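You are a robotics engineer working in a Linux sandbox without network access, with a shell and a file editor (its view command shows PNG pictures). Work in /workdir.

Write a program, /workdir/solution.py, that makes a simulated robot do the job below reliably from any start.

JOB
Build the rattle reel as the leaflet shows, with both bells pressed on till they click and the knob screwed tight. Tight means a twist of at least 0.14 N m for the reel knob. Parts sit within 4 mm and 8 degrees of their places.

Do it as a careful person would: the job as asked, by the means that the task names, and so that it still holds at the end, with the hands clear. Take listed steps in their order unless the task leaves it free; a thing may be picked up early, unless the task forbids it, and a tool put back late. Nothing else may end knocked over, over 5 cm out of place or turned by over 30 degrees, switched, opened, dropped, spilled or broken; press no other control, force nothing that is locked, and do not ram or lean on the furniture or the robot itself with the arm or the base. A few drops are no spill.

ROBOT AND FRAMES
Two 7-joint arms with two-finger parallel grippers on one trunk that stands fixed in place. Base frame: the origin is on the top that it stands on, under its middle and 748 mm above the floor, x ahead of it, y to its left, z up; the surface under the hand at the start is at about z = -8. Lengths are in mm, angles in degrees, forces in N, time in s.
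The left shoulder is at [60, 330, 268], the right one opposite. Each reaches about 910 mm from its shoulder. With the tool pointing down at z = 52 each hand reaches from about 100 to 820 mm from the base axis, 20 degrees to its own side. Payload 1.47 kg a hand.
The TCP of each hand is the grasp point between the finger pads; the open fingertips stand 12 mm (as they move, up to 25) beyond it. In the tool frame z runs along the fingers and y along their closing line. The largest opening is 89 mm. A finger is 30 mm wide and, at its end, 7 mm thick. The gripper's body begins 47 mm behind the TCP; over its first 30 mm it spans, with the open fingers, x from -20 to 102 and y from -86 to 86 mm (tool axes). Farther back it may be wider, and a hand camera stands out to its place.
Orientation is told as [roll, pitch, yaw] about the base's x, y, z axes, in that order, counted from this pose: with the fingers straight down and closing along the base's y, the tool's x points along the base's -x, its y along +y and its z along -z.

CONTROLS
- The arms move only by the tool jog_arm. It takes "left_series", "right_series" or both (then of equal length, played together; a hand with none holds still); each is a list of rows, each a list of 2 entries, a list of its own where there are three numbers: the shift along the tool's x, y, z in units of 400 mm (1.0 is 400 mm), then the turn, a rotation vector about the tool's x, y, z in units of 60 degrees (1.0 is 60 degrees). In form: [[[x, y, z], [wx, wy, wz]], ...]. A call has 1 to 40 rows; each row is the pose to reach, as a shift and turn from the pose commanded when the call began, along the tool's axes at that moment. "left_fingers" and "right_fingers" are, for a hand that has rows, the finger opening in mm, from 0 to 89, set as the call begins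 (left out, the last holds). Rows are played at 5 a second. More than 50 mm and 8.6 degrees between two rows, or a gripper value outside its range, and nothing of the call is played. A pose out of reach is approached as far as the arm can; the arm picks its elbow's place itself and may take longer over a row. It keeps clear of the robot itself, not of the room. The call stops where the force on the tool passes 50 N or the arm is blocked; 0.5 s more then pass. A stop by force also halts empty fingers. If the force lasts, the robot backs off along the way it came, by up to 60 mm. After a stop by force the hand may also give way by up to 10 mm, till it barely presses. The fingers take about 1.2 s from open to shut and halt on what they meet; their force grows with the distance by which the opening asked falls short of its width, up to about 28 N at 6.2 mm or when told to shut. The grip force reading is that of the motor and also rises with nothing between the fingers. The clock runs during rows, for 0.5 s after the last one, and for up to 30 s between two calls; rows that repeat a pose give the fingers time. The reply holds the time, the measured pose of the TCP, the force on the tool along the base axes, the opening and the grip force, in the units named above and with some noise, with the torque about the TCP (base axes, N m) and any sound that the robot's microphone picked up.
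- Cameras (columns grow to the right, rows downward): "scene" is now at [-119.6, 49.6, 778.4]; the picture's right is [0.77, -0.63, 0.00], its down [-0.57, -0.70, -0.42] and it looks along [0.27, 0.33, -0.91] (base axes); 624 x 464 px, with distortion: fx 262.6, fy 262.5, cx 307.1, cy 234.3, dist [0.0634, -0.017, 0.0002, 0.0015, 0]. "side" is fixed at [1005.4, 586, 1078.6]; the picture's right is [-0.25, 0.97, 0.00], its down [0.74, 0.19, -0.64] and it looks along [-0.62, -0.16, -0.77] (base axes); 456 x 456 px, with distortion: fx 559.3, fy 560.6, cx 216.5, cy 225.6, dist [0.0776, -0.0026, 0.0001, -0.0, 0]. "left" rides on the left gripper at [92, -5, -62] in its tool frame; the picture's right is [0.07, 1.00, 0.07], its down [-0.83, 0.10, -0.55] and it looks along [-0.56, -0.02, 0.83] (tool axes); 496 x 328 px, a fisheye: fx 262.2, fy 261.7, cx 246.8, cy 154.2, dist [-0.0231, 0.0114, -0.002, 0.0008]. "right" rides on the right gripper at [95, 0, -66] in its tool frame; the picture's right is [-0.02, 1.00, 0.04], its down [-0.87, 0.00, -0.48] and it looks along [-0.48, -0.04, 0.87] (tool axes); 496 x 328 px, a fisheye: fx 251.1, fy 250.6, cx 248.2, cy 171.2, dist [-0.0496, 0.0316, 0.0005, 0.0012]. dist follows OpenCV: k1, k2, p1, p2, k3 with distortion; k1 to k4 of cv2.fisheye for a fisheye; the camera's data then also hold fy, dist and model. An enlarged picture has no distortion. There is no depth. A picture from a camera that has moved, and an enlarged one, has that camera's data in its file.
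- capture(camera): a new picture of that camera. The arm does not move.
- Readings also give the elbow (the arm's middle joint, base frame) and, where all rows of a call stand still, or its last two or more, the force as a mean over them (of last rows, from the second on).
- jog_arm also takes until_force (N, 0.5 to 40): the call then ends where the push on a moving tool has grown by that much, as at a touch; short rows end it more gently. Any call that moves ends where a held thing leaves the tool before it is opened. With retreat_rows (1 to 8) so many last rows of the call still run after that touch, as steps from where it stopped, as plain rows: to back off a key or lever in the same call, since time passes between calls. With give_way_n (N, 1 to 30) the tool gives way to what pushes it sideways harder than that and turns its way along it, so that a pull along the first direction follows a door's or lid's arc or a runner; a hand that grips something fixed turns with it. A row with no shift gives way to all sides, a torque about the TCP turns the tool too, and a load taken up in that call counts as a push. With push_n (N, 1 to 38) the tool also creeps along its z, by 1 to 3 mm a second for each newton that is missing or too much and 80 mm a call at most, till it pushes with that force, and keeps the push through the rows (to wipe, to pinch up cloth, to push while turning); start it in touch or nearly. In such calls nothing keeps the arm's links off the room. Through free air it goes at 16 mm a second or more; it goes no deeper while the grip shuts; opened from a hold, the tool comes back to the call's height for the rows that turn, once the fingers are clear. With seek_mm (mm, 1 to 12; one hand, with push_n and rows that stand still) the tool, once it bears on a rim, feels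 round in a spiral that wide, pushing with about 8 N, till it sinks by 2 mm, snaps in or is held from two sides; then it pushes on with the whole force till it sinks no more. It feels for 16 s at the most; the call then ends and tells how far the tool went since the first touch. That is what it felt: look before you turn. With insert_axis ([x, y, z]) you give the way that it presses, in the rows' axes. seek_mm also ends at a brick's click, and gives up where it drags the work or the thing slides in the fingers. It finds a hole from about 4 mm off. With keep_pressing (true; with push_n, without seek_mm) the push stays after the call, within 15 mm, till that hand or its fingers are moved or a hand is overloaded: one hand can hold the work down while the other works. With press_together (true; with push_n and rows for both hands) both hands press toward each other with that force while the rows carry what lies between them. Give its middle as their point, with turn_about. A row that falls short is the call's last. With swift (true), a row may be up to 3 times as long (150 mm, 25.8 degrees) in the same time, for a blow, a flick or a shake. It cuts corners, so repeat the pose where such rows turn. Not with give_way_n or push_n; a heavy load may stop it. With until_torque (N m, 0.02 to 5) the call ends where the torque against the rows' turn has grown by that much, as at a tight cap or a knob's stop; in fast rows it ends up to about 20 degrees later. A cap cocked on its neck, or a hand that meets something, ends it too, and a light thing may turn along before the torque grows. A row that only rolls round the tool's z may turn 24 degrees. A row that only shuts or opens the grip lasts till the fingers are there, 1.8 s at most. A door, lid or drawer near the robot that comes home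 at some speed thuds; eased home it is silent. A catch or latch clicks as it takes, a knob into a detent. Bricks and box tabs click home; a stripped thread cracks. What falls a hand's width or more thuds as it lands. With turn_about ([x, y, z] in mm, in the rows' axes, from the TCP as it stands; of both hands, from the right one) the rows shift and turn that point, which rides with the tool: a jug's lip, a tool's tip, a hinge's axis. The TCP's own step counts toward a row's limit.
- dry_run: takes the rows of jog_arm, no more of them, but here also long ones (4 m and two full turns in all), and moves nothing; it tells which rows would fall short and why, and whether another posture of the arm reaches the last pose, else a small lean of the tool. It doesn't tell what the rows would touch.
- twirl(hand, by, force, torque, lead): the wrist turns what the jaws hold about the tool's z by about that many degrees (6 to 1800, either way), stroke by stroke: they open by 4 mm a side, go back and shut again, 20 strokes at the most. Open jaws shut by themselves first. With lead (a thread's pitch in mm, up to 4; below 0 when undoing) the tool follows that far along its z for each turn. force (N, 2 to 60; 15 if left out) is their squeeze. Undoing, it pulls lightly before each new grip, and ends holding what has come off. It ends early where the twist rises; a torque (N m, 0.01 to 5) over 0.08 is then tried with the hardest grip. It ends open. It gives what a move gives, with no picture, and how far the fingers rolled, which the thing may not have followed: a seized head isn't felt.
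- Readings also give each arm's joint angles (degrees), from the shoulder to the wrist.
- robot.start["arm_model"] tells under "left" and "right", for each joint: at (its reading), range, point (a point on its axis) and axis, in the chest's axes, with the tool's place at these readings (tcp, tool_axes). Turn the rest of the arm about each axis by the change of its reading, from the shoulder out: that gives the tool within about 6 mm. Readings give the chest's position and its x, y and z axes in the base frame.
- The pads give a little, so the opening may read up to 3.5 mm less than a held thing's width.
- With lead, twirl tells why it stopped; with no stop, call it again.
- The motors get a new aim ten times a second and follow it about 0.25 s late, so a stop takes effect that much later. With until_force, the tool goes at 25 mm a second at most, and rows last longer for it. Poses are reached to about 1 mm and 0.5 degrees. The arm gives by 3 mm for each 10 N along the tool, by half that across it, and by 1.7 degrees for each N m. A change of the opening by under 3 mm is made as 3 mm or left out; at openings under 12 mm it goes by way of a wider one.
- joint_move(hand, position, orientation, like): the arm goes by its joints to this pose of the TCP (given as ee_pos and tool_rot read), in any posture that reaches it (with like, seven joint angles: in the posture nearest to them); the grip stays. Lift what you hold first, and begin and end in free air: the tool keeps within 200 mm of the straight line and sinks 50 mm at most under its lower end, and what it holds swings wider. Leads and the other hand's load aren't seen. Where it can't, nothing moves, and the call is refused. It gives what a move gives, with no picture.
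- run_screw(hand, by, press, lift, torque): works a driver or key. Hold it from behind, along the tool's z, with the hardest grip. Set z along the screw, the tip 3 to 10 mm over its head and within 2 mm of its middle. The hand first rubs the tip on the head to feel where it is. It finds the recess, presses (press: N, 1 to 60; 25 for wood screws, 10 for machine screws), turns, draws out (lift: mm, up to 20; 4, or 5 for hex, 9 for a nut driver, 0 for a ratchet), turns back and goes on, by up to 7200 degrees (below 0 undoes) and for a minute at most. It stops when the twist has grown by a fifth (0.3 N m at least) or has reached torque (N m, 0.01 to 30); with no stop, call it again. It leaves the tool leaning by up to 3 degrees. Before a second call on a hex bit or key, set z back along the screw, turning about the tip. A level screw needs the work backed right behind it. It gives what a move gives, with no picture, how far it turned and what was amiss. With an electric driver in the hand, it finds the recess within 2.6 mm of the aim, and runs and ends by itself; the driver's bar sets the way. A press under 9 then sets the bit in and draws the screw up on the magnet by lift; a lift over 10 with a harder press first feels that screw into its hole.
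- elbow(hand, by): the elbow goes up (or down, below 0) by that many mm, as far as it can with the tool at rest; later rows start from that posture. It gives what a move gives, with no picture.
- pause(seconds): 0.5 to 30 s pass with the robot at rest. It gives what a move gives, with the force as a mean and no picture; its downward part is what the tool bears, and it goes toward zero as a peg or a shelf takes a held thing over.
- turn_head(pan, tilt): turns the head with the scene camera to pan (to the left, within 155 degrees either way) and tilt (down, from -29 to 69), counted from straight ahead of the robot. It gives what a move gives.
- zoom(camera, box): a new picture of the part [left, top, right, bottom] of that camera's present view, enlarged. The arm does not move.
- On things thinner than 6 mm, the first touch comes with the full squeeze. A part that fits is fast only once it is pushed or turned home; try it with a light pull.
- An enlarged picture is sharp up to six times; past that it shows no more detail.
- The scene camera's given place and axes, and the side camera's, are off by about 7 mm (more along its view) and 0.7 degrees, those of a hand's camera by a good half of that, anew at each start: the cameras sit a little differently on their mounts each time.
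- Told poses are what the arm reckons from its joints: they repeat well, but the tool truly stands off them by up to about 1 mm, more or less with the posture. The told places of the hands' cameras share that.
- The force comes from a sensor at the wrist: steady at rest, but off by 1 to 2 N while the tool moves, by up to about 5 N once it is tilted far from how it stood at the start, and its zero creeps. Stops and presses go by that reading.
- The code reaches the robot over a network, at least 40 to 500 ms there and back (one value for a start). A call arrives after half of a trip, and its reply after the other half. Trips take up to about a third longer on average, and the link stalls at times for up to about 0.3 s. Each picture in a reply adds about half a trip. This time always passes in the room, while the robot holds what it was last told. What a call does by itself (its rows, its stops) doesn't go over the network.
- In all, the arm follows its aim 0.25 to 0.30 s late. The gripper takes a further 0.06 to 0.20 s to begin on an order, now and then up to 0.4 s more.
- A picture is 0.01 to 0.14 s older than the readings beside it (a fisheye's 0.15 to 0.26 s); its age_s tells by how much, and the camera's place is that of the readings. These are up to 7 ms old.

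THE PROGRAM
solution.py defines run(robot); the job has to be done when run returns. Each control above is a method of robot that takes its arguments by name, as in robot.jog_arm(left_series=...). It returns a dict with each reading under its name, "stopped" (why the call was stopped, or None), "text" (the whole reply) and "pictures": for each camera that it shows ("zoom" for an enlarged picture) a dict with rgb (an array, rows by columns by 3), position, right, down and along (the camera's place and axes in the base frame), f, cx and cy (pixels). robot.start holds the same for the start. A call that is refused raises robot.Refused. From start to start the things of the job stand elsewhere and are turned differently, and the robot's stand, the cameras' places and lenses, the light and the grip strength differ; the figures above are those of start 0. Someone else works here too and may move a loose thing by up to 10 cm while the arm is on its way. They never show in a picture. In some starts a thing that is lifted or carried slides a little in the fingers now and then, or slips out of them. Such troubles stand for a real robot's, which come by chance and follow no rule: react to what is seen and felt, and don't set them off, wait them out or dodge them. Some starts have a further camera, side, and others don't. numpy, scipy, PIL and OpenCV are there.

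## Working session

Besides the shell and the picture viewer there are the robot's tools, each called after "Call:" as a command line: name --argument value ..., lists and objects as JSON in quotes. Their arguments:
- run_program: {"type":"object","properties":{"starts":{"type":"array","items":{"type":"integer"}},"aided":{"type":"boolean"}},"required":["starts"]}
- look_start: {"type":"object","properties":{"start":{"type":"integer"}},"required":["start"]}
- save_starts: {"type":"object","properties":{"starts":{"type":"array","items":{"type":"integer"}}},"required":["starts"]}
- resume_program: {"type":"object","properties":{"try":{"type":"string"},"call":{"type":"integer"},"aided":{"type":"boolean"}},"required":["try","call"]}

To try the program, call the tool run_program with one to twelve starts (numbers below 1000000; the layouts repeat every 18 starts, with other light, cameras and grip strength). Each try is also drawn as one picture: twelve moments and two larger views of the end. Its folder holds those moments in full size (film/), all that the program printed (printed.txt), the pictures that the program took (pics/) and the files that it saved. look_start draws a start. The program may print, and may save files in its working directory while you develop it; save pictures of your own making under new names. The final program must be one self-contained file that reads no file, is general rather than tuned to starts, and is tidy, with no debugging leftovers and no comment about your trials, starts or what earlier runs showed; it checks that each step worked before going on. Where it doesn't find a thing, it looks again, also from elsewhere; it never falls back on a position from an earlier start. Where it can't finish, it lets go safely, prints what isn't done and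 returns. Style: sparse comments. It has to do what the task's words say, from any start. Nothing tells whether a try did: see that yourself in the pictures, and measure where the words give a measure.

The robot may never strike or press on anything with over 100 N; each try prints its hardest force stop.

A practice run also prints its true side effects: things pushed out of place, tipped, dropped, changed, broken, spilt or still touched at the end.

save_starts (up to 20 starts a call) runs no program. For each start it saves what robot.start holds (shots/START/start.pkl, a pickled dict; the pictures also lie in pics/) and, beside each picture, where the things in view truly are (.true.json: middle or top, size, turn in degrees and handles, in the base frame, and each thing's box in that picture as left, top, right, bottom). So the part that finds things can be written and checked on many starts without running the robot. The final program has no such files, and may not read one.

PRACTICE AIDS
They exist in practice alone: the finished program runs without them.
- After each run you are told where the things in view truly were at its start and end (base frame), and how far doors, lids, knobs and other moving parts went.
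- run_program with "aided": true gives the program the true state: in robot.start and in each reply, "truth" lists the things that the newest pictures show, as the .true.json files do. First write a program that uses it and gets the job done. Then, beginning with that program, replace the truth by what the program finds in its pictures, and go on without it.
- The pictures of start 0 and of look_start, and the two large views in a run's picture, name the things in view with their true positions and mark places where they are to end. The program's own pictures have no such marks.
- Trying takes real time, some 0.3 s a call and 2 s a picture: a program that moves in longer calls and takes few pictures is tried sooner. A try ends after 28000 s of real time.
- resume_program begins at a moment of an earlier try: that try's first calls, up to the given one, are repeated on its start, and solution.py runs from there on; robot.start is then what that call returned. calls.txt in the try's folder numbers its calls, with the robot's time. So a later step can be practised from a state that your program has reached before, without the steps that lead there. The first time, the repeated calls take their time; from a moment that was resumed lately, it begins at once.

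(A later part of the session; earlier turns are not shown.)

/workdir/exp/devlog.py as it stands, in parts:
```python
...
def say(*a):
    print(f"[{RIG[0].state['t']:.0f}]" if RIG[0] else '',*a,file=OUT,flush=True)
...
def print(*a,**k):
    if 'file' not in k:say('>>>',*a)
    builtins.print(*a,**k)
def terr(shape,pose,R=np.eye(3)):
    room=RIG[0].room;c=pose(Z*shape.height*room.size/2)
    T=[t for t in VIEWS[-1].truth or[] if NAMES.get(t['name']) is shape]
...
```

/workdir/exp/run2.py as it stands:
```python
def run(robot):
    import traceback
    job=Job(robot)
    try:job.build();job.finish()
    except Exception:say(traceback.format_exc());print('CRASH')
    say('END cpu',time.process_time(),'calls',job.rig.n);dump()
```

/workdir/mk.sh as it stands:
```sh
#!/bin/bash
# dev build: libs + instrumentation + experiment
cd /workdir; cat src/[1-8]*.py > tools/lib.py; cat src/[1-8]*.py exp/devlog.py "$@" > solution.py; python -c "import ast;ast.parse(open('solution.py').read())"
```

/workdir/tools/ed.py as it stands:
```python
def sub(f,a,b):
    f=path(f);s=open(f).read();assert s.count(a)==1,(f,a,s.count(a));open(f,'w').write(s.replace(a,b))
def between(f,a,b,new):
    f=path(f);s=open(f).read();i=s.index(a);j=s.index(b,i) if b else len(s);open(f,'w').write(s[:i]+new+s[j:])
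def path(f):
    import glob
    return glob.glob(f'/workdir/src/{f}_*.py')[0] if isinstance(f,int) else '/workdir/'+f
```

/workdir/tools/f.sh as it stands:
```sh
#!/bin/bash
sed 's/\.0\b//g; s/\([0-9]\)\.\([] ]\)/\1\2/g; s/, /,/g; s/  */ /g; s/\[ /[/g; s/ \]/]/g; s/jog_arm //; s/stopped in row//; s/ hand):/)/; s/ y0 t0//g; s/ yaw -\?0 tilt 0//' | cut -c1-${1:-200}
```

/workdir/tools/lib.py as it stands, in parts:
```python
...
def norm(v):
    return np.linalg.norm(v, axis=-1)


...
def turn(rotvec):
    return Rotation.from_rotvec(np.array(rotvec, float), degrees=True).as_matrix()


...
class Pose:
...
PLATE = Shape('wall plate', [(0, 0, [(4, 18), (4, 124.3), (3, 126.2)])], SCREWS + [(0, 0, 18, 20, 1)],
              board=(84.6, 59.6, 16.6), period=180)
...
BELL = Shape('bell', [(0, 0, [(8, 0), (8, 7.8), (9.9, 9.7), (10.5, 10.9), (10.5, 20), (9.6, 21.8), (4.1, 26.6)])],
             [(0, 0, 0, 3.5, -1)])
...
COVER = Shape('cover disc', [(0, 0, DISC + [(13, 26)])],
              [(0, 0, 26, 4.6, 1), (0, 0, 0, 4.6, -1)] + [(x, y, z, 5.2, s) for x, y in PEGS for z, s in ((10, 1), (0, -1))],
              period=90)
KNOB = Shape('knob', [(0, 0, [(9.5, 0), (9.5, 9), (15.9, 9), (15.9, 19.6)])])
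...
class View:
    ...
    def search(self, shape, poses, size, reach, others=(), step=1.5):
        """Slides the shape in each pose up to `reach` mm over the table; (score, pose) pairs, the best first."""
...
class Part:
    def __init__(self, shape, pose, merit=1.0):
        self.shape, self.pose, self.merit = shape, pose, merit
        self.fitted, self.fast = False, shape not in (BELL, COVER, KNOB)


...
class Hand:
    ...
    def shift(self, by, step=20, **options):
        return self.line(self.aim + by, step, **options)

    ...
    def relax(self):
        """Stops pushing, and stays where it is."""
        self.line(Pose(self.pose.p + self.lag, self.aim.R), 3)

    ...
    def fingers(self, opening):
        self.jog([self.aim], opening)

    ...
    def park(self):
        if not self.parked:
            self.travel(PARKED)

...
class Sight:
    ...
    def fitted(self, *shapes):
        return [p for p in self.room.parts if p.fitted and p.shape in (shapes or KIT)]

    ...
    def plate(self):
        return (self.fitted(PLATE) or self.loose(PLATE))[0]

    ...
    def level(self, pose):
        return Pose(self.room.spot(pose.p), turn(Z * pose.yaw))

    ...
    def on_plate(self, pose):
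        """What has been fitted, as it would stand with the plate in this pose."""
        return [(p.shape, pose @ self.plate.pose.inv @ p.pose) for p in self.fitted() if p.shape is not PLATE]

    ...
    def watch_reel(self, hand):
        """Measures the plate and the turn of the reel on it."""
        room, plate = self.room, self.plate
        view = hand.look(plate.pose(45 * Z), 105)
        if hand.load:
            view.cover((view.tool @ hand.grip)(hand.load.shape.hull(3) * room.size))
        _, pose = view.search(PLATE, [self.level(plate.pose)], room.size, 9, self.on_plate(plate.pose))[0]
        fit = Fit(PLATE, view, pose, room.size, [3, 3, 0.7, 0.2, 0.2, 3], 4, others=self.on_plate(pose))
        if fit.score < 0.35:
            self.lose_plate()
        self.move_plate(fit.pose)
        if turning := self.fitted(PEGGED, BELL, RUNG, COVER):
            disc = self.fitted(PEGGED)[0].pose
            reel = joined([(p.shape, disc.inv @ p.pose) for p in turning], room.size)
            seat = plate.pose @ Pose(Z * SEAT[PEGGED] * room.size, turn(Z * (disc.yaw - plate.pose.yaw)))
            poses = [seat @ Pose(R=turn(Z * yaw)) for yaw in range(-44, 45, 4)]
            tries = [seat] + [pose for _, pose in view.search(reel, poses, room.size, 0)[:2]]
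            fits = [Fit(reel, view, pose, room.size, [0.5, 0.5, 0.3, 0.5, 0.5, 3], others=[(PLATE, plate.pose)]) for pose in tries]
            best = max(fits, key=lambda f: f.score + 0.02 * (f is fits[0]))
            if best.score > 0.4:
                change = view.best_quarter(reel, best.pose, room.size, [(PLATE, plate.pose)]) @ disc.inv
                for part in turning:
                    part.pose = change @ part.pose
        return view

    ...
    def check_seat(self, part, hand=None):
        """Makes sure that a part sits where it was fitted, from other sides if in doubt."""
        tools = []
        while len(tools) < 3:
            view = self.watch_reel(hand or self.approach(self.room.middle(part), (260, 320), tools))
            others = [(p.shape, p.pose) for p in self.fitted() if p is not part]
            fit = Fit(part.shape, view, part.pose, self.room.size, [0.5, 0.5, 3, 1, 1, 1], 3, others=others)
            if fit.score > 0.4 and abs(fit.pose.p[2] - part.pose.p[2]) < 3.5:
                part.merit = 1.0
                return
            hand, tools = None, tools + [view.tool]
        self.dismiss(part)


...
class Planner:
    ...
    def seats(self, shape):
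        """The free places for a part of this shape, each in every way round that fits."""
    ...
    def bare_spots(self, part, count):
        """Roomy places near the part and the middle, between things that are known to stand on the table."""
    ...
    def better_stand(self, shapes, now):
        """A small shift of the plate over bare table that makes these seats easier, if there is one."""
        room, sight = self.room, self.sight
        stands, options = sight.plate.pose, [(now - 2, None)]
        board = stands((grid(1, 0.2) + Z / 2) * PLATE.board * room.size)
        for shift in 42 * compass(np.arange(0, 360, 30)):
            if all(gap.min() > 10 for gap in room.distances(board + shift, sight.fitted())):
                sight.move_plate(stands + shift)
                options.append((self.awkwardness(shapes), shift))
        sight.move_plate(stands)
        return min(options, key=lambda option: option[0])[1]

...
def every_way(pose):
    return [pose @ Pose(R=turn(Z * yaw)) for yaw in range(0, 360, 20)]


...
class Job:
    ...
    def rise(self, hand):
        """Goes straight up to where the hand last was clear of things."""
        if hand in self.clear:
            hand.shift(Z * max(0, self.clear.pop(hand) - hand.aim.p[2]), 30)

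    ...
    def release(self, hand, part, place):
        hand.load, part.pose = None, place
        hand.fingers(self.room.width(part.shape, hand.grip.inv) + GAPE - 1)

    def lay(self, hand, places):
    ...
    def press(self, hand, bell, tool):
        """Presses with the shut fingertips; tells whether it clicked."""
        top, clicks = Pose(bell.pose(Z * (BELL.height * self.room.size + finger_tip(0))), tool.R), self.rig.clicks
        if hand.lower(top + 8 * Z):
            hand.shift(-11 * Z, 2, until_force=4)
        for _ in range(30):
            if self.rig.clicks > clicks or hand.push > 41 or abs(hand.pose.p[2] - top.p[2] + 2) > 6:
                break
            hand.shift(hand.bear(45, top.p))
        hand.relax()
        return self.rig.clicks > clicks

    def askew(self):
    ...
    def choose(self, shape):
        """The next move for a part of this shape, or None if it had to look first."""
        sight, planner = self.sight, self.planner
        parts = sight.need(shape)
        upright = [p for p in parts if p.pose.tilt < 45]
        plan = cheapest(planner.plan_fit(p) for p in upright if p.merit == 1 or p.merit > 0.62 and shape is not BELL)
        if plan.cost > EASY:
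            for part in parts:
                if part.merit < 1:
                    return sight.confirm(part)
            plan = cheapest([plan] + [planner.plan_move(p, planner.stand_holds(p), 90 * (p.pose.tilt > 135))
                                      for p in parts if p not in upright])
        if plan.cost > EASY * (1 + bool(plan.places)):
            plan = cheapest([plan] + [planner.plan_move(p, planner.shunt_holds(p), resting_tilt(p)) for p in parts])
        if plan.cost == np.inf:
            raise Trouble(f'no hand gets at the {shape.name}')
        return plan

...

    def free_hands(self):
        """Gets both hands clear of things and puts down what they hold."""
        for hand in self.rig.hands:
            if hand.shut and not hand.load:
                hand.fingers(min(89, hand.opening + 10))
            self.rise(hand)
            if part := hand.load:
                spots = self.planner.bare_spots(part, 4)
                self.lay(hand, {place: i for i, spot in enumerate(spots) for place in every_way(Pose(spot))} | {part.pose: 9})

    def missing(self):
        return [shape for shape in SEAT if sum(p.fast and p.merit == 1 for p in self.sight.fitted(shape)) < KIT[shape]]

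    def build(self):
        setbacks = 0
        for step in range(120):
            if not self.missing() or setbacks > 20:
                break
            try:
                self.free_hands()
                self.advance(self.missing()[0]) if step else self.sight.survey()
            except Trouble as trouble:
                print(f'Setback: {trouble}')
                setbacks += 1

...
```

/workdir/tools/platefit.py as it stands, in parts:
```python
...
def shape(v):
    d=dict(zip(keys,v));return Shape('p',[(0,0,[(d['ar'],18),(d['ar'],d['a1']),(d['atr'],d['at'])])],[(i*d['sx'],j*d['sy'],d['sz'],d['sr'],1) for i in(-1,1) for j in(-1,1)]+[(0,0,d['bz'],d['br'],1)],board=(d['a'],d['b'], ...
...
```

View /workdir/runs/016_start36/film.png

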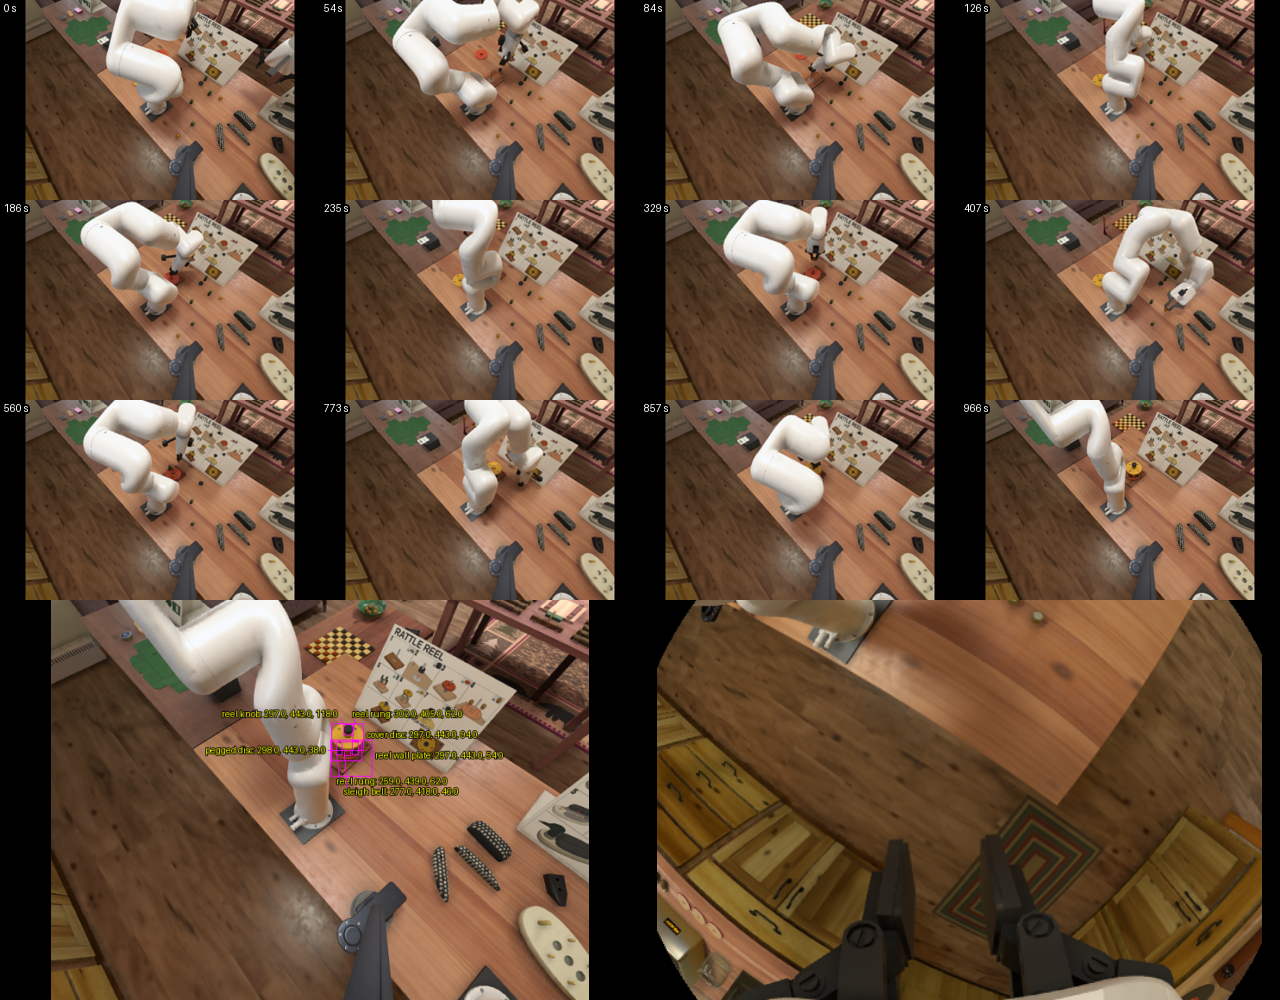

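```bash
cd /workdir && cat > tools/odd.sh <<'E'
#!/bin/bash
# unusual lines of a dev log
for r in "$@"; do echo "== $r"; grep -E ">>>|CHANGED|seek_mm|REFUSED|POSTURE|dismiss|lose|slide False|press False|start_thread False|true_up|tighten|Traceback|Error|heard|until_force': 5|until_force': 6|blocked|short" runs/$r/out.txt | sed 's/ prior.* \(CHANGED \)now/ \1/' | tools/f.sh ${W:-170}; done
E
chmod +x tools/odd.sh; tools/odd.sh 016_start36 016_start38 016_start40 016_start41
```

```text
== 016_start36
[136] load v 26 pegg shift [1.4 -0 0.1] turn [2.6 -0.3 -5.1] 0.68 23.6 CHANGED ERR[-0.6 -0.3 0.6] y-0 t1
[370] #185 {} heard: snap [317.6,465.9,80.9] F [-2,-1.2,24.7] T [-0.08,0.09,-0.01]
[406] load v 52 bell shift [-1.1 -0.1 2.9] turn [0 -1.8 0.2] 0.68 18.4 CHANGED ERR[-0.5 -0.1 -0.8] y0 t2
[483] #256 {} heard: snap [274.1,417.8,80.8] F [-3.8,-3.1,28.9] T [-0.08,0.15,0.04]
[514] load v 62 rung shift [-0.8 0.2 3.7] turn [0.2 0.2 -0] 0.79 18.4 CHANGED ERR[-0.9 0.3 -0.3]
[610] load v 75 rung shift [-0.7 -0.4 -1] turn [-0.1 0.4 0] 0.80 18.4 CHANGED ERR[-1 -0.2 -0.4]
[624] #346 {'until_force': 6}  8 (left) touch [296.8,402.6,90.3] F [0.2,-1.5,0.9] T [-0.05,0.02,0.02]
[642] #347 {'push_n': 8,'seek_mm': 3} the left tool went since the first touch: [-1,-2,-0.7] [297.4,400.5,82.6] F [1.9,0.6,6.9] T [0.09,-0.09,-0.03]
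[750] true_up True [295.5 441.8 119] F [0.3 -0.1 -0.2] T [0.02 0.04 0.02] call 415
[948] tighten True [297.1 443 139.7] F [-0.8 -2.5 7.8] T [-0.08 0.11 0.27] call 529
[956] lose v 97 ['kn0.59','kn0.59','wa0.75 re0.54','wa0.75 re0.47 kn0.69','wa0.70 re0.54','wa0.32'] ERR[-1.1 -1.7 0.3] y-4 t0
[956] >>> Setback: the plate is not where it was
[966] >>> The reel is built: both bells clicked and the knob is tight.
== 016_start38
[110] #50 {'until_force': 6}  13 (right) touch [282.1,-43.3,44.7] F [2,0.1,2] T [-0.07,0.07,0.06]
[142] load v 23 pegg shift [1.4 -0.1 0.1] turn [-4.3 0.1 4] 0.63 24.1 CHANGED ERR[0.7 -0.1 0.1] y1 t1
[164] #78 {'until_force': 6}  14 (right) touch [273,-33.4,69.6] F [-0.5,-1.2,0.7] T [0.1,-0.02,0.06]
[206] REFUSED joint_move was refused: it found no way there; nothing moved
[288] #152 {} heard: snap [297.9,-66.8,85.5] F [1.4,-1.7,18.6] T [0.12,-0.06,0.01]
[395] #220 {} heard: snap [255.3,-15.6,85.5] F [0.6,-1.2,21.7] T [0.08,0.07,0.03]
[605] >>> Setback: the cover disc is not in the fingers
[610] dismiss v 69 cover disc [228.2 214.2 -4.2] co0.14 ERR[-24.8 -52.8 -0.4] y-12 t0
[613] >>> Setback: the cover disc is not where it seemed to be
[877] tighten True [277.8 -41.5 145.1] F [-0.2 -3.2 9.6] T [-0.11 0.13 0.27] call 510
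[896] >>> The reel is built: both bells clicked and the knob is tight.
== 016_start40
[170] load v 27 pegg shift [2.3 -0.1 -1.4] turn [2.8 0.2 -5] 0.61 23.9 CHANGED ERR[0.9 -0.1 -0.4] y-1 t1
[305] #168 {} heard: snap [221.5,-4.2,89.1] F [-0.4,1.4,18.1] T [-0.01,0.01,0.01]
[448] #254 {} heard: snap [269.8,-52.1,89.1] F [1.2,-0.4,21.6] T [0.02,0.05,-0.03]
[583] POSTURE [-41 -0 29 96 -4 93 15] [-27 -1 16 96 -4 93 15]
[589] POSTURE [-43 1 23 85 6 106 -127] [-60 1 40 85 6 106 -127]
[596] POSTURE [83 2 -0 119 0 60 43] [66 2 17 119 -1 60 43]
[671] load v 83 cove shift [1.8 0.1 -1.4] turn [0 0.4 -0] 0.67 25.6 CHANGED ERR[1.2 0.2 -1.5]
[684] #401 {'until_force': 6}  5 (left) touch [249,-27.3,160.4] F [-0.5,-0.3,0.4] T [0.03,-0.06,0]
[690] #402 {'push_n': 8,'seek_mm': 3} the left tool went since the first touch: [-2.8,0.8,-34.1] |  2 (left) it sank and bears again,or is held from two sides [246.3,-26.
[706] POSTURE [-88 -1 46 83 2 110 42] [-103 -2 60 83 2 110 42]
[920] tighten True [246.7 -27.2 148.4] F [0.5 -1.9 7.5] T [-0.11 0.17 0.2] call 531
[935] >>> The reel is built: both bells clicked and the knob is tight.
== 016_start41
[158] load v 23 pegg shift [2.2 0.7 -1] turn [2.9 0.5 -4.7] 0.65 24 CHANGED ERR[1.8 0.2 -1.2] y-0 t1
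[179] #73 {'until_force': 6}  13 (left) touch [260.6,63.5,72.5] F [-1.4,-0.6,2.9] T [0.32,-0.26,0.1]
[380] #159 {} heard: snap [279.4,30.2,88.6] F [-0.2,-0.9,17.4] T [0.01,0.01,0.01]
[548] #236 {} heard: snap [234.2,80.2,88.4] F [-3.7,3.2,18.7] T [0.02,0.11,-0.02]
[897] true_up True [258 56.9 126.7] F [0.4 -0.3 -0.1] T [0.06 0.09 0.03] call 407
[1155] tighten True [258.8 60.1 146.7] F [-0.7 -2.7 8.6] T [-0.01 -0.01 0.26] call 528
[1171] >>> The reel is built: both bells clicked and the knob is tight.
```

```bash
cd /workdir && cat tools/fake.py; grep "load v 2[56] " runs/016_start36/out.txt; sed -n '/PICK cover/,/seated/p' runs/016_start38/out.txt | tools/f.sh 200
```

```text
"""kinematic dry run of the planner: fake.py 'layouts' [shuffle seed] [v]"""
import os;os.environ['OMP_NUM_THREADS']=os.environ['OPENBLAS_NUM_THREADS']='1'
import sys;sys.path.insert(0,'/workdir/tools')
from data import *
import lib,time,traceback
class Sim:
    Refused=KeyError
    def __init__(s,n):s.start=start(n);s.log=[]
    def rep(s,h,q,op=None):
        p=h.arm.pose(q);r={'stopped':None,'text':'',h.side+'_joint angles':list(q),h.side+'_ee_pos':list(p.p),h.side+'_tool_rot':Rotation.from_matrix(p.R@DOWN).as_euler('xyz',degrees=True)}
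        if op is not None:r[h.side+'_opening']=op if op else s.w
        return r
    def joint_move(s,hand,like,**k):return s.rep(s.rig.hands[hand=='right'],like)
    def jog_arm(s,**k):
        h=s.rig.hands['right_series' in k];q=h.joints;bad=None
        for p,w in k[h.side+'_series']:
            (n,),(ok,)=h.arm.solve([h.aim@Pose(np.array(p)*400,turn(np.array(w)*60))],[q])
            if not ok or abs(n-q).max()>60:bad='short';s.log.append('SHORT@'+[f.name for f in traceback.extract_stack() if f.name not in('jog','line','shift','call','jog_arm')][-1]);break
            q=n
        return dict(s.rep(h,q,k.get(h.side+'_fingers')),stopped=bad)
def one(a):
    n,seed=a;sim=Sim(n);job=Job(sim);sim.rig=job.rig;sg=job.sight;room=job.room;T=true_room(n);T.feet=room.feet;rng=np.random.default_rng(seed*100+n);log=sim.log
    lib.print=lambda *a:log.append('!'+' '.join(map(str,a)))
    if seed:
        for p in T.parts:
            if p.shape is PLATE and rng.random()<.6:continue
            for _ in range(50):
                spot=T.spot(T.middle(p))+compass(rng.uniform(0,360))*rng.uniform(30,100)
                tilt=round(p.pose.tilt) if rng.random()<.75 else rng.choice(TILTS[p.shape])
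                new=p.shape.rests(tilt,spot,T.size)[0].turned(turn(Z*rng.uniform(0,360)),spot)
                if min(d.min() for d in T.distances(new(p.shape.hull()),[p]))>25 and spot[0]>30 and min(norm(spot[:2]-[60,y]) for y in(330,-330))>120+p.shape.radius:p.pose=new;break
    def survey():
        for h in job.rig.hands:h.park()
        room.parts[:]=T.parts;room.leaflets=T.leaflets;room.size=T.size;room.table=T.table;sg.cells[:]=0
        for t in truth(n):
            if t['name'].startswith('decoy'):sg.cells[norm(sg.places-t['centre'][:2])<45]=1
        sg.index_clutter()
        for p in room.parts:p.merit=.8
    def cal(h,g):
        k=0
        for d,l,a,i in PLATE_VIEWS:
            c,q=sg.viewpoints(h,g(30*Z),(d,d+50),(l,l/2+10),a,i)
            if c.min()<np.inf:h.travel(q[c.argmin()]);k+=1
        h.calibrated=True;sg.move_plate(g);sg.stands.append(g.p);log.append(f'cal{h.side[0]}{k}')
    def insp(h,p):p.merit=1;sg.stands.append(p.pose.p)
    sg.survey=survey;sg.calibrate=cal;sg.secure_plate=lambda:cal(sg.approach(sg.plate.pose(30*Z),(430,360)),sg.plate.pose);sg.inspect=insp
    sg.watch_load=sg.watch_reel=sg.scout=lambda *a:None;sg.check_seat=lambda p,*a:setattr(p,'merit',1)
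    job.press=job.start_thread=job.screw=lambda *a:True
    _r=job.reach_over
    def ro(p,o):
        r=_r(p,o);log.append('+'+p.shape.name[:2]+r[0].side[0].upper());return r
    job.reach_over=ro
    _p=job.pick
    def pick(p):
        sim.w=room.width(p.part.shape,p.hold)-.8;t=p.part.pose@p.hold
        log.append(f"{p.part.shape.name[:2]}{'~' if p.places else ''}{p.hand.side[0].upper()}{np.degrees(np.arcsin(t.R[2,0])):.0f}:{p.cost:.0f}".replace('-0:','0:'));_p(p)
    _a=job.advance
    def adv(s):
        if time.process_time()-t>100 or sum(x[0]=='!' for x in log)>3:raise TimeoutError
        _a(s)
    job.advance=adv
    job.pick=pick;t=time.process_time()
    try:job.build()
    except TimeoutError:log.append('TIMEOUT');pickle.dump([(p.shape.name,p.pose.p,p.pose.R,p.fitted) for p in room.parts],open(f'/tmp/stuck{n}_{seed}.pkl','wb'))
    except Exception:log.append(traceback.format_exc()[-300:])
    out=[x for i,x in enumerate(log) if not i or x!=log[i-1] or x[0]!='!']
    print(n,seed,'%.0fs'%(time.process_time()-t),'OK' if not job.missing() else'FAIL',' '.join(out)[:900],flush=True)
if __name__=='__main__':
    from multiprocessing import Pool
    with Pool(2) as P:P.map(one,[(n,s) for s in(eval(sys.argv[2]) if len(sys.argv)>2 else[0]) for n in eval(sys.argv[1])],1)
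[132] load v 25 pegg shift [ 0.4  0.2 -1.2] turn [-0.3 -0.1 -0.4] 0.70 24.3 prior  ERR[0.1 0.1 0.6] y-0 t0 now  ERR[0.1 0.1 0.6] y-0 t0
[136] load v 26 pegg shift [ 1.4 -0.   0.1] turn [ 2.6 -0.3 -5.1] 0.68 23.6 prior  ERR[-1.6 -0.  -0.7] y-6 t1 CHANGED now  ERR[-0.6 -0.3  0.6] y-0 t1
[590] PICK cover disc fit right cost 1.8 lean 0 [73 26 -0 102 0 51 -33] call 342
[593] inspect v 68 cover disc [227.8 213.9 -4.2] yaw 16.5 tilt 0 moved [-0.5 0.1] co0.71 ERR[0.8 -0.1 -0.4]
[605] >>> Setback: the cover disc is not in the fingers
[610] dismiss v 69 cover disc [228.2 214.2 -4.2] co0.14 ERR[-24.8 -52.8 -0.4] y-12 t0
[613] scan v 70 cove[253 266]t0 0.76; knob[432 35]t0 0.78; bell[596 647]t0 0.55
[613] >>> Setback: the cover disc is not where it seemed to be
[613] PICK cover disc fit right cost 1.8 lean 0 [72 37 -0 85 0 58 -31] call 359
[618] inspect v 73 cover disc [253.1 266.4 -4.2] yaw 11.9 tilt 0 moved [0.3 -0] co0.69 ERR[0.1 -0.6 -0.4] y-0 t0
[631] load v 74 cove shift [-0 0 0] turn [0 0 0] 0.59 25.5 prior ERR[-0.8 0.6 0.4] y-0 t0 now ERR[-0.8 0.6 0.4] y-0 t0
[636] load v 75 cove shift [0 -0.2 -0.1] turn [0.2 0.1 -0] 0.60 25.5 prior ERR[-0.7 0.2 -0.1] y-0 t0 now ERR[-0.7 0.2 -0.1] y-0 t0
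[636] reel v 76 [275.9 -41.6 -4.3] yaw 86.3 tilt 0.2 wa0.79 re0.75 ERR[-0 -0.4 -0.1] ERR[-0 -0.7 -0.4] y-0 t0
[655] slide True [0.32 0.51 -0.15] F [-0.3 -1.2 3.1] call 384 [48 -12 6 148 1 43 -122]
[661] reel v 77 [276.1 -41.7 -4.4] yaw 86.3 tilt 0.1 wa0.77 re0.66 ERR[0.1 -0.5 -0.2] ERR[0.2 -0.8 -0.2] y-0 t0
[661] seated v 77 cover disc 0.69 dz 3 ERR[0.3 -0.2 0.5] y-0 t0
```

```bash
cd /workdir && for k in spacer pegged bell rung cover knob; do echo -n "$k: "; grep -h "seated v [0-9]* $k" runs/016_*/out.txt runs/015_start29/out.txt | sed 's/.* \([0-9.]*\) dz \([-0-9.]*\).*/\1|\2/' | tr '\n' ' '; echo; done; grep -h "reel v" runs/016_*/out.txt | grep -o "wa[0-9.]* re[0-9.]*" | sort | head -8 | tr '\n' ';'; echo;  grep -h "reel v" runs/016_*/out.txt | grep -o " re0[0-9.]*" | sort | head -12 | tr '\n' ';'; echo; sed -n '/start_thread/,$p' runs/016_start40/out.txt | grep -v "reel v" | tools/f.sh 130 | tail -42
```

```text
spacer: 0.75|-0.5 0.65|-2.0 0.65|-1.4 0.77|-0.7 0.83|-0.5 
pegged: 0.69|0.8 0.58|0.2 0.66|0.7 0.64|0.3 0.69|-0.1 
bell: 0.57|0.6 0.54|-0.1 0.62|0.5 0.60|-0.1 0.63|-0.2 0.59|-0.5 0.64|0.7 0.63|-0.2 0.57|1.2 0.58|-0.0 0.60|1.0 0.54|-0.8 0.51|0.7 0.53|-0.5 0.54|-0.1 0.52|-1.1 0.53|1.0 0.60|1.0 0.57|-0.3 0.51|0.2 0.47|0.3 0.61|-1.6 
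rung: 0.83|-1.2 0.81|-0.1 0.81|-0.2 0.80|0.3 0.83|-0.7 0.78|-0.7 0.83|-0.5 0.78|-0.9 0.81|-1.0 0.82|-0.3 0.80|-1.1 0.81|0.1 0.85|-0.3 0.83|-0.9 0.84|-0.6 0.83|-0.7 0.84|-0.5 0.83|-0.7 0.85|-0.8 0.83|-0.3 
cover: 0.71|1.4 0.72|2.1 0.69|3.0 0.72|1.2 0.69|0.6 0.69|0.6 0.83|0.1 
knob: 0.69|-1.7 0.81|0.0 0.64|-1.2 0.69|-0.1 0.64|-0.7 0.66|-0.4 0.64|-1.6 0.67|-0.5 0.63|-2.0 0.70|-1.1 0.18|0.7 
wa0.58 re0.64;wa0.58 re0.66;wa0.60 re0.66;wa0.61 re0.66;wa0.63 re0.54;wa0.66 re0.66;wa0.69 re0.59;wa0.69 re0.63;
 re0.40; re0.45; re0.47; re0.48; re0.48; re0.50; re0.50; re0.53; re0.53; re0.53; re0.54; re0.54;
[807] roll 75 True [246.1 -27.7 148.5] F [-0.3 -1 8.2] tw 0.02 q7 3 op 31.1
[810] roll 75 True [246.1 -28.4 148.3] F [2.1 -2.4 8.2] tw 0.02 q7 74 op 31.1
[812] roll 75 True [245.5 -28.3 148.1] F [-0.8 -2.7 9.1] tw 0.03 q7 144 op 31.1
[812] stroke True [245.5 -28.3 148.1] F [-0.2 -3 8.9] T [-0.05 0.14 0.01] call 472
[819] roll -300 True [245.2 -27.6 148] F [-0.2 0.1 -0.1] tw -0.01 q7 -142 op 40.9
[826] roll 75 True [245.1 -27.2 148.7] F [0.8 -0.1 5.2] tw 0.02 q7 -69 op 31.1
[829] roll 75 True [245.9 -27.1 148.5] F [0 -1.2 7.8] tw 0.03 q7 3 op 31.1
[831] roll 75 True [246 -27.6 148.2] F [-0.1 -0.5 7.8] tw 0.03 q7 74 op 31.1
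[834] roll 75 True [245.5 -27.6 148] F [-0.7 -0.8 8.3] tw 0.02 q7 145 op 31.1
[834] stroke True [245.5 -27.6 148] F [-0.1 -1.1 8] T [-0.06 0.19 0] call 483
[840] roll -300 True [245.6 -27.5 148.1] F [-0.1 0.1 0] tw -0.01 q7 -142 op 40.9
[847] roll 75 True [245.5 -27.3 148.8] F [0.6 0.4 5.2] tw 0.04 q7 -70 op 31.1
[850] roll 75 True [245.9 -27.3 148.5] F [-0.1 -0.6 7.9] tw 0.03 q7 3 op 31.1
[853] roll 75 True [246 -27.7 148.3] F [-0.2 -0.2 7.8] tw 0.03 q7 74 op 31.1
[855] roll 75 True [245.6 -27.7 147.9] F [-0.4 -0.6 8.2] tw 0.03 q7 145 op 31.1
[855] stroke True [245.6 -27.7 147.9] F [0.2 -0.9 8] T [-0.05 0.22 0] call 494
[862] roll -300 True [246 -27.9 147.3] F [-0.3 0.1 -0.2] tw 0.00 q7 -141 op 40.9
[868] roll 75 True [246 -27.6 149] F [0.5 0.5 5.3] tw 0.03 q7 -69 op 31.1
[871] roll 75 True [246.3 -27.6 148.8] F [-0.1 -0.6 7.8] tw 0.02 q7 3 op 31.1
[874] roll 75 True [246.2 -27.7 148.7] F [-0.4 -2.6 9.1] tw 0.03 q7 74 op 31.1
[876] roll 75 True [245.9 -27.9 148.4] F [-0.3 -0.9 8.4] tw 0.03 q7 146 op 31.1
[876] stroke True [245.9 -27.9 148.4] F [0.3 -1.2 8] T [-0.08 0.15 0] call 505
[883] roll -300 True [245.7 -27.5 148.8] F [0 0.2 0.2] tw 0.00 q7 -142 op 40.9
[890] roll 75 True [245.8 -27.3 148.6] F [-0.2 -1.3 7.7] tw 0.03 q7 -69 op 31.1
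[892] roll 75 True [246 -27.3 148.3] F [-0.4 -1.3 7.9] tw 0.03 q7 3 op 31.1
[895] roll 75 True [246.1 -27.5 148.2] F [-0.2 -1 7.7] tw 0.03 q7 75 op 31.1
[898] roll 75 True [245.9 -27.5 147.9] F [-0.5 -1.1 8.2] tw 0.02 q7 146 op 31.1
[898] stroke True [245.9 -27.5 147.9] F [-0.1 -1.2 7.9] T [-0.05 0.17 -0.01] call 516
[904] roll -300 True [245.2 -27.9 148] F [0.2 -0.1 0] tw 0.00 q7 -142 op 40.9
[911] roll 75 True [245.6 -26.8 148.4] F [-2.6 -1.2 8.3] tw 0.03 q7 -69 op 31.7
[914] roll 75 True [246.5 -26.8 148.3] F [1.9 -0.8 6.9] tw 0.03 q7 3 op 31.7
[915] #526 {'until_torque': 0.12}  5 (right) the torque grew by the amount asked [246.6,-27.4,148.5] F [0.2,-0.8,0.6] T [-0.02,0.0
[915] roll 75 False [246.6 -27.4 148.5] F [-0.2 -0.7 0.9] tw -0.15 q7 28 op 31.7
[915] stroke False [246.6 -27.4 148.5] F [0.2 -0.8 0.6] T [-0.02 0.08 -0.19] call 526
[919] roll 3 True [246.7 -27.2 148.5] F [0 -1.7 7.8] tw 0.21 q7 30 op 31.7
[920] roll 3 True [246.7 -27.2 148.4] F [0.1 -1.8 7.8] tw 0.24 q7 33 op 31.7
[920] tighten True [246.7 -27.2 148.4] F [0.5 -1.9 7.5] T [-0.11 0.17 0.2] call 531
[923] screw True [247.2 -27 147.4] F [0.4 -0.1 -0.2] T [0.02 0.06 -0.03] call 533
[926] seated v 92 knob 0.66 dz -0.4 ERR[-0.8 -0.1 -0.4]
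[935] >>> The reel is built: both bells clicked and the knob is tight.
[935] END cpu 106.949989902 calls 539
[935] MB 335
```

```bash
cd /workdir && python - <<'E'
import sys;sys.path.insert(0,'tools')
from ed import *
sub(70,"""        _, pose = view.search(PLATE, [self.level(plate.pose)], room.size, 9, self.on_plate(plate.pose))[0]
""","""        poses = [self.level(plate.pose) @ Pose(R=turn(Z * yaw)) for yaw in range(-9, 10, 3)]
        _, pose = view.search(PLATE, poses, room.size, 9, self.on_plate(plate.pose))[0]
""")
sub(70,"[0.5, 0.5, 3, 1, 1, 1], 3, others=others)","[0.5, 0.5, 2.5, 1, 1, 1], 3, others=others)")
sub(70,"part.pose.p[2]) < 3.5:","part.pose.p[2]) < 4.5:")
sub(80,"for shift in 42 * compass","for shift in 38 * compass")
E
./mk.sh exp/run2.py; timeout 570 python tools/fake.py '[0,9,11,1,3,4,13,15]' | cut -c1-330
```

```text
9 0 27s OK call6 spL38:5 peL38:4 be~L-42:10 beL0:4 +beL be~L-42:18 beL0:6 SHORT@lower +beL ruL0:2 ruL0:3 ruL0:3 ruL0:6 SHORT@lower co~L-25:9 coL0:2 knL0:2 +knL
0 0 29s OK call6 spL38:4 peL38:3 +waL be~L-30:14 beL0:4 +beL calr4 be~R-42:14 beL0:6 +beL ruL0:2 ruL0:3 ruL0:4 ruL0:7 coL0:4 knL0:1 +knL
11 0 31s OK call6 spL38:5 peL38:4 be~L-42:17 beL0:7 calr6 +beR +beR be~L-36:20 beR0:8 +beR ruR0:2 ruR0:4 ru~L-25:14 ruR0:5 ru~R-25:12 ruR0:4 coL0:6 kn~L-25:9 knR0:3 +knR
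1 0 32s OK calr6 spR38:4 peR38:3 call6 be~L-30:17 beL0:4 +beL be~L0:19 be~L50:13 beL0:4 +beL ruL0:2 ruL0:2 ruL0:3 ruL0:3 coR0:3 knR0:1 +knR
3 0 35s OK call6 spL38:4 peL38:5 be~L-42:14 beL0:4 +beL be~L0:17 be~L-42:11 beL0:4 +beL ruL0:2 ruL0:2 ruL0:3 ru~L-25:10 ruL0:2 coL0:2 knL0:5 +knL
4 0 34s OK calr6 sp~R-25:12 spR38:4 peR38:3 be~R-30:15 beR0:5 +beR be~R-25:19 be~R-42:11 beR0:3 +beR ruR0:2 ruR0:2 ruR0:3 call6 ruL0:2 coL0:2 knR0:5 +knR
13 0 21s OK calr6 spR38:5 peR38:4 be~R-36:16 beR0:4 +beR be~R-30:17 beR0:4 +beR ruR0:3 ruR0:3 ruR0:5 call6 ruL0:4 coL0:2 knL0:3 +knL
15 0 53s OK calr6 spR38:4 peR38:4 be~R0:15 be~R50:9 beR0:3 +beR be~R-25:16 be~R-30:10 beR0:4 +beR ruR0:2 ruR0:2 ruR0:3 ruR0:3 coR0:2 knR0:1 +knR
```

```bash
cd /workdir && python - <<'E'
import sys;sys.path.insert(0,'tools')
from ed import *
sub(45,"self.fitted, self.fast = False, shape not in (BELL, COVER, KNOB)","self.fitted, self.fast, self.mute = False, shape not in (BELL, COVER, KNOB), 0")
sub(80,'''"""Presses with the shut fingertips; tells whether it clicked."""''','''"""Presses with the shut fingertips; tells whether it clicked, or has stayed mute under three full presses."""''')
sub(80,"""        hand.relax()
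        return self.rig.clicks > clicks
""","""        bell.mute = 0 if self.rig.clicks > clicks else bell.mute + (hand.push > 38)
        hand.relax()
        return self.rig.clicks > clicks or bell.mute == 3
""")
sub(80,"""        upright = [p for p in parts if p.pose.tilt < 45]
""","""        upright = [p for p in parts if p.pose.tilt < 45]
        for part in upright:
            if part.merit == 1 and any(norm(seat.p - part.pose.p) < 4 for seat in planner.seats(shape)):
                part.fitted = True
                return None
""")
between(80,"    def free_hands(self):","    def missing(self):",'''    def free_hands(self):
        """Gets both hands clear of things and puts down what they hold."""
        for hand in self.rig.hands:
            if hand.shut and not hand.load:
                hand.fingers(min(89, hand.opening + 10))
            self.rise(hand)
            if part := hand.load:
                spots = self.planner.bare_spots(part, 4)
                with contextlib.suppress(NoWay):
                    self.lay(hand, {place: i for i, spot in enumerate(spots) for place in every_way(Pose(spot))} | {part.pose: 9})
            if part := hand.load:
                self.clear[hand] = hand.aim.p[2]
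                hand.shift(Z * (self.room.table - hand.aim.p[2]), 8, until_force=4)
                self.release(hand, part, hand.pose @ hand.grip)
                self.rise(hand)

''')
between(80,"            except Trouble as trouble:\n                print(f'Setback","",'''            except (Trouble, LookupError, ValueError) as trouble:
                print(f'Setback: {trouble}')
                setbacks += 1

    def finish(self):
        with contextlib.suppress(Trouble):
            self.free_hands()
        for hand in self.rig.hands:
            with contextlib.suppress(Trouble):
                hand.park()
        undone = [shape.name for shape in self.missing()] + ['the click of a bell' for p in self.sight.fitted() if p.mute]
        print('Not done: ' + ', '.join(undone) if undone else 'The reel is built: both bells clicked and the knob is tight.')


''')
sub('exp/devlog.py',"    if 'file' not in k:say('>>>',*a)","""    if 'file' not in k:
        say('>>>',*a,'call',getattr(RIG[0],'n',0))
        import sys,traceback
        if sys.exc_info()[0] and not isinstance(sys.exc_info()[1],Trouble):say(traceback.format_exc())""")
E
./mk.sh exp/run2.py; timeout 200 python tools/fake.py '[2,5]' | cut -c1-330
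```

```text
2 0 27s OK call6 spL38:4 peL38:3 be~L-30:12 beL0:4 +beL be~L-30:12 beL0:4 +beL ruL0:2 ruL0:2 ruL0:3 ruL0:3 calr6 coR0:2 knR0:2 +knR
5 0 56s OK call6 spL38:3 peL38:4 be~L0:13 be~L-36:9 beL0:3 +beL be~L0:14 be~L-42:9 beL0:4 +beL ruL0:2 ruL0:2 ruL0:3 ruL0:4 co~L-25:8 coL0:2 knL0:4 +knL
```

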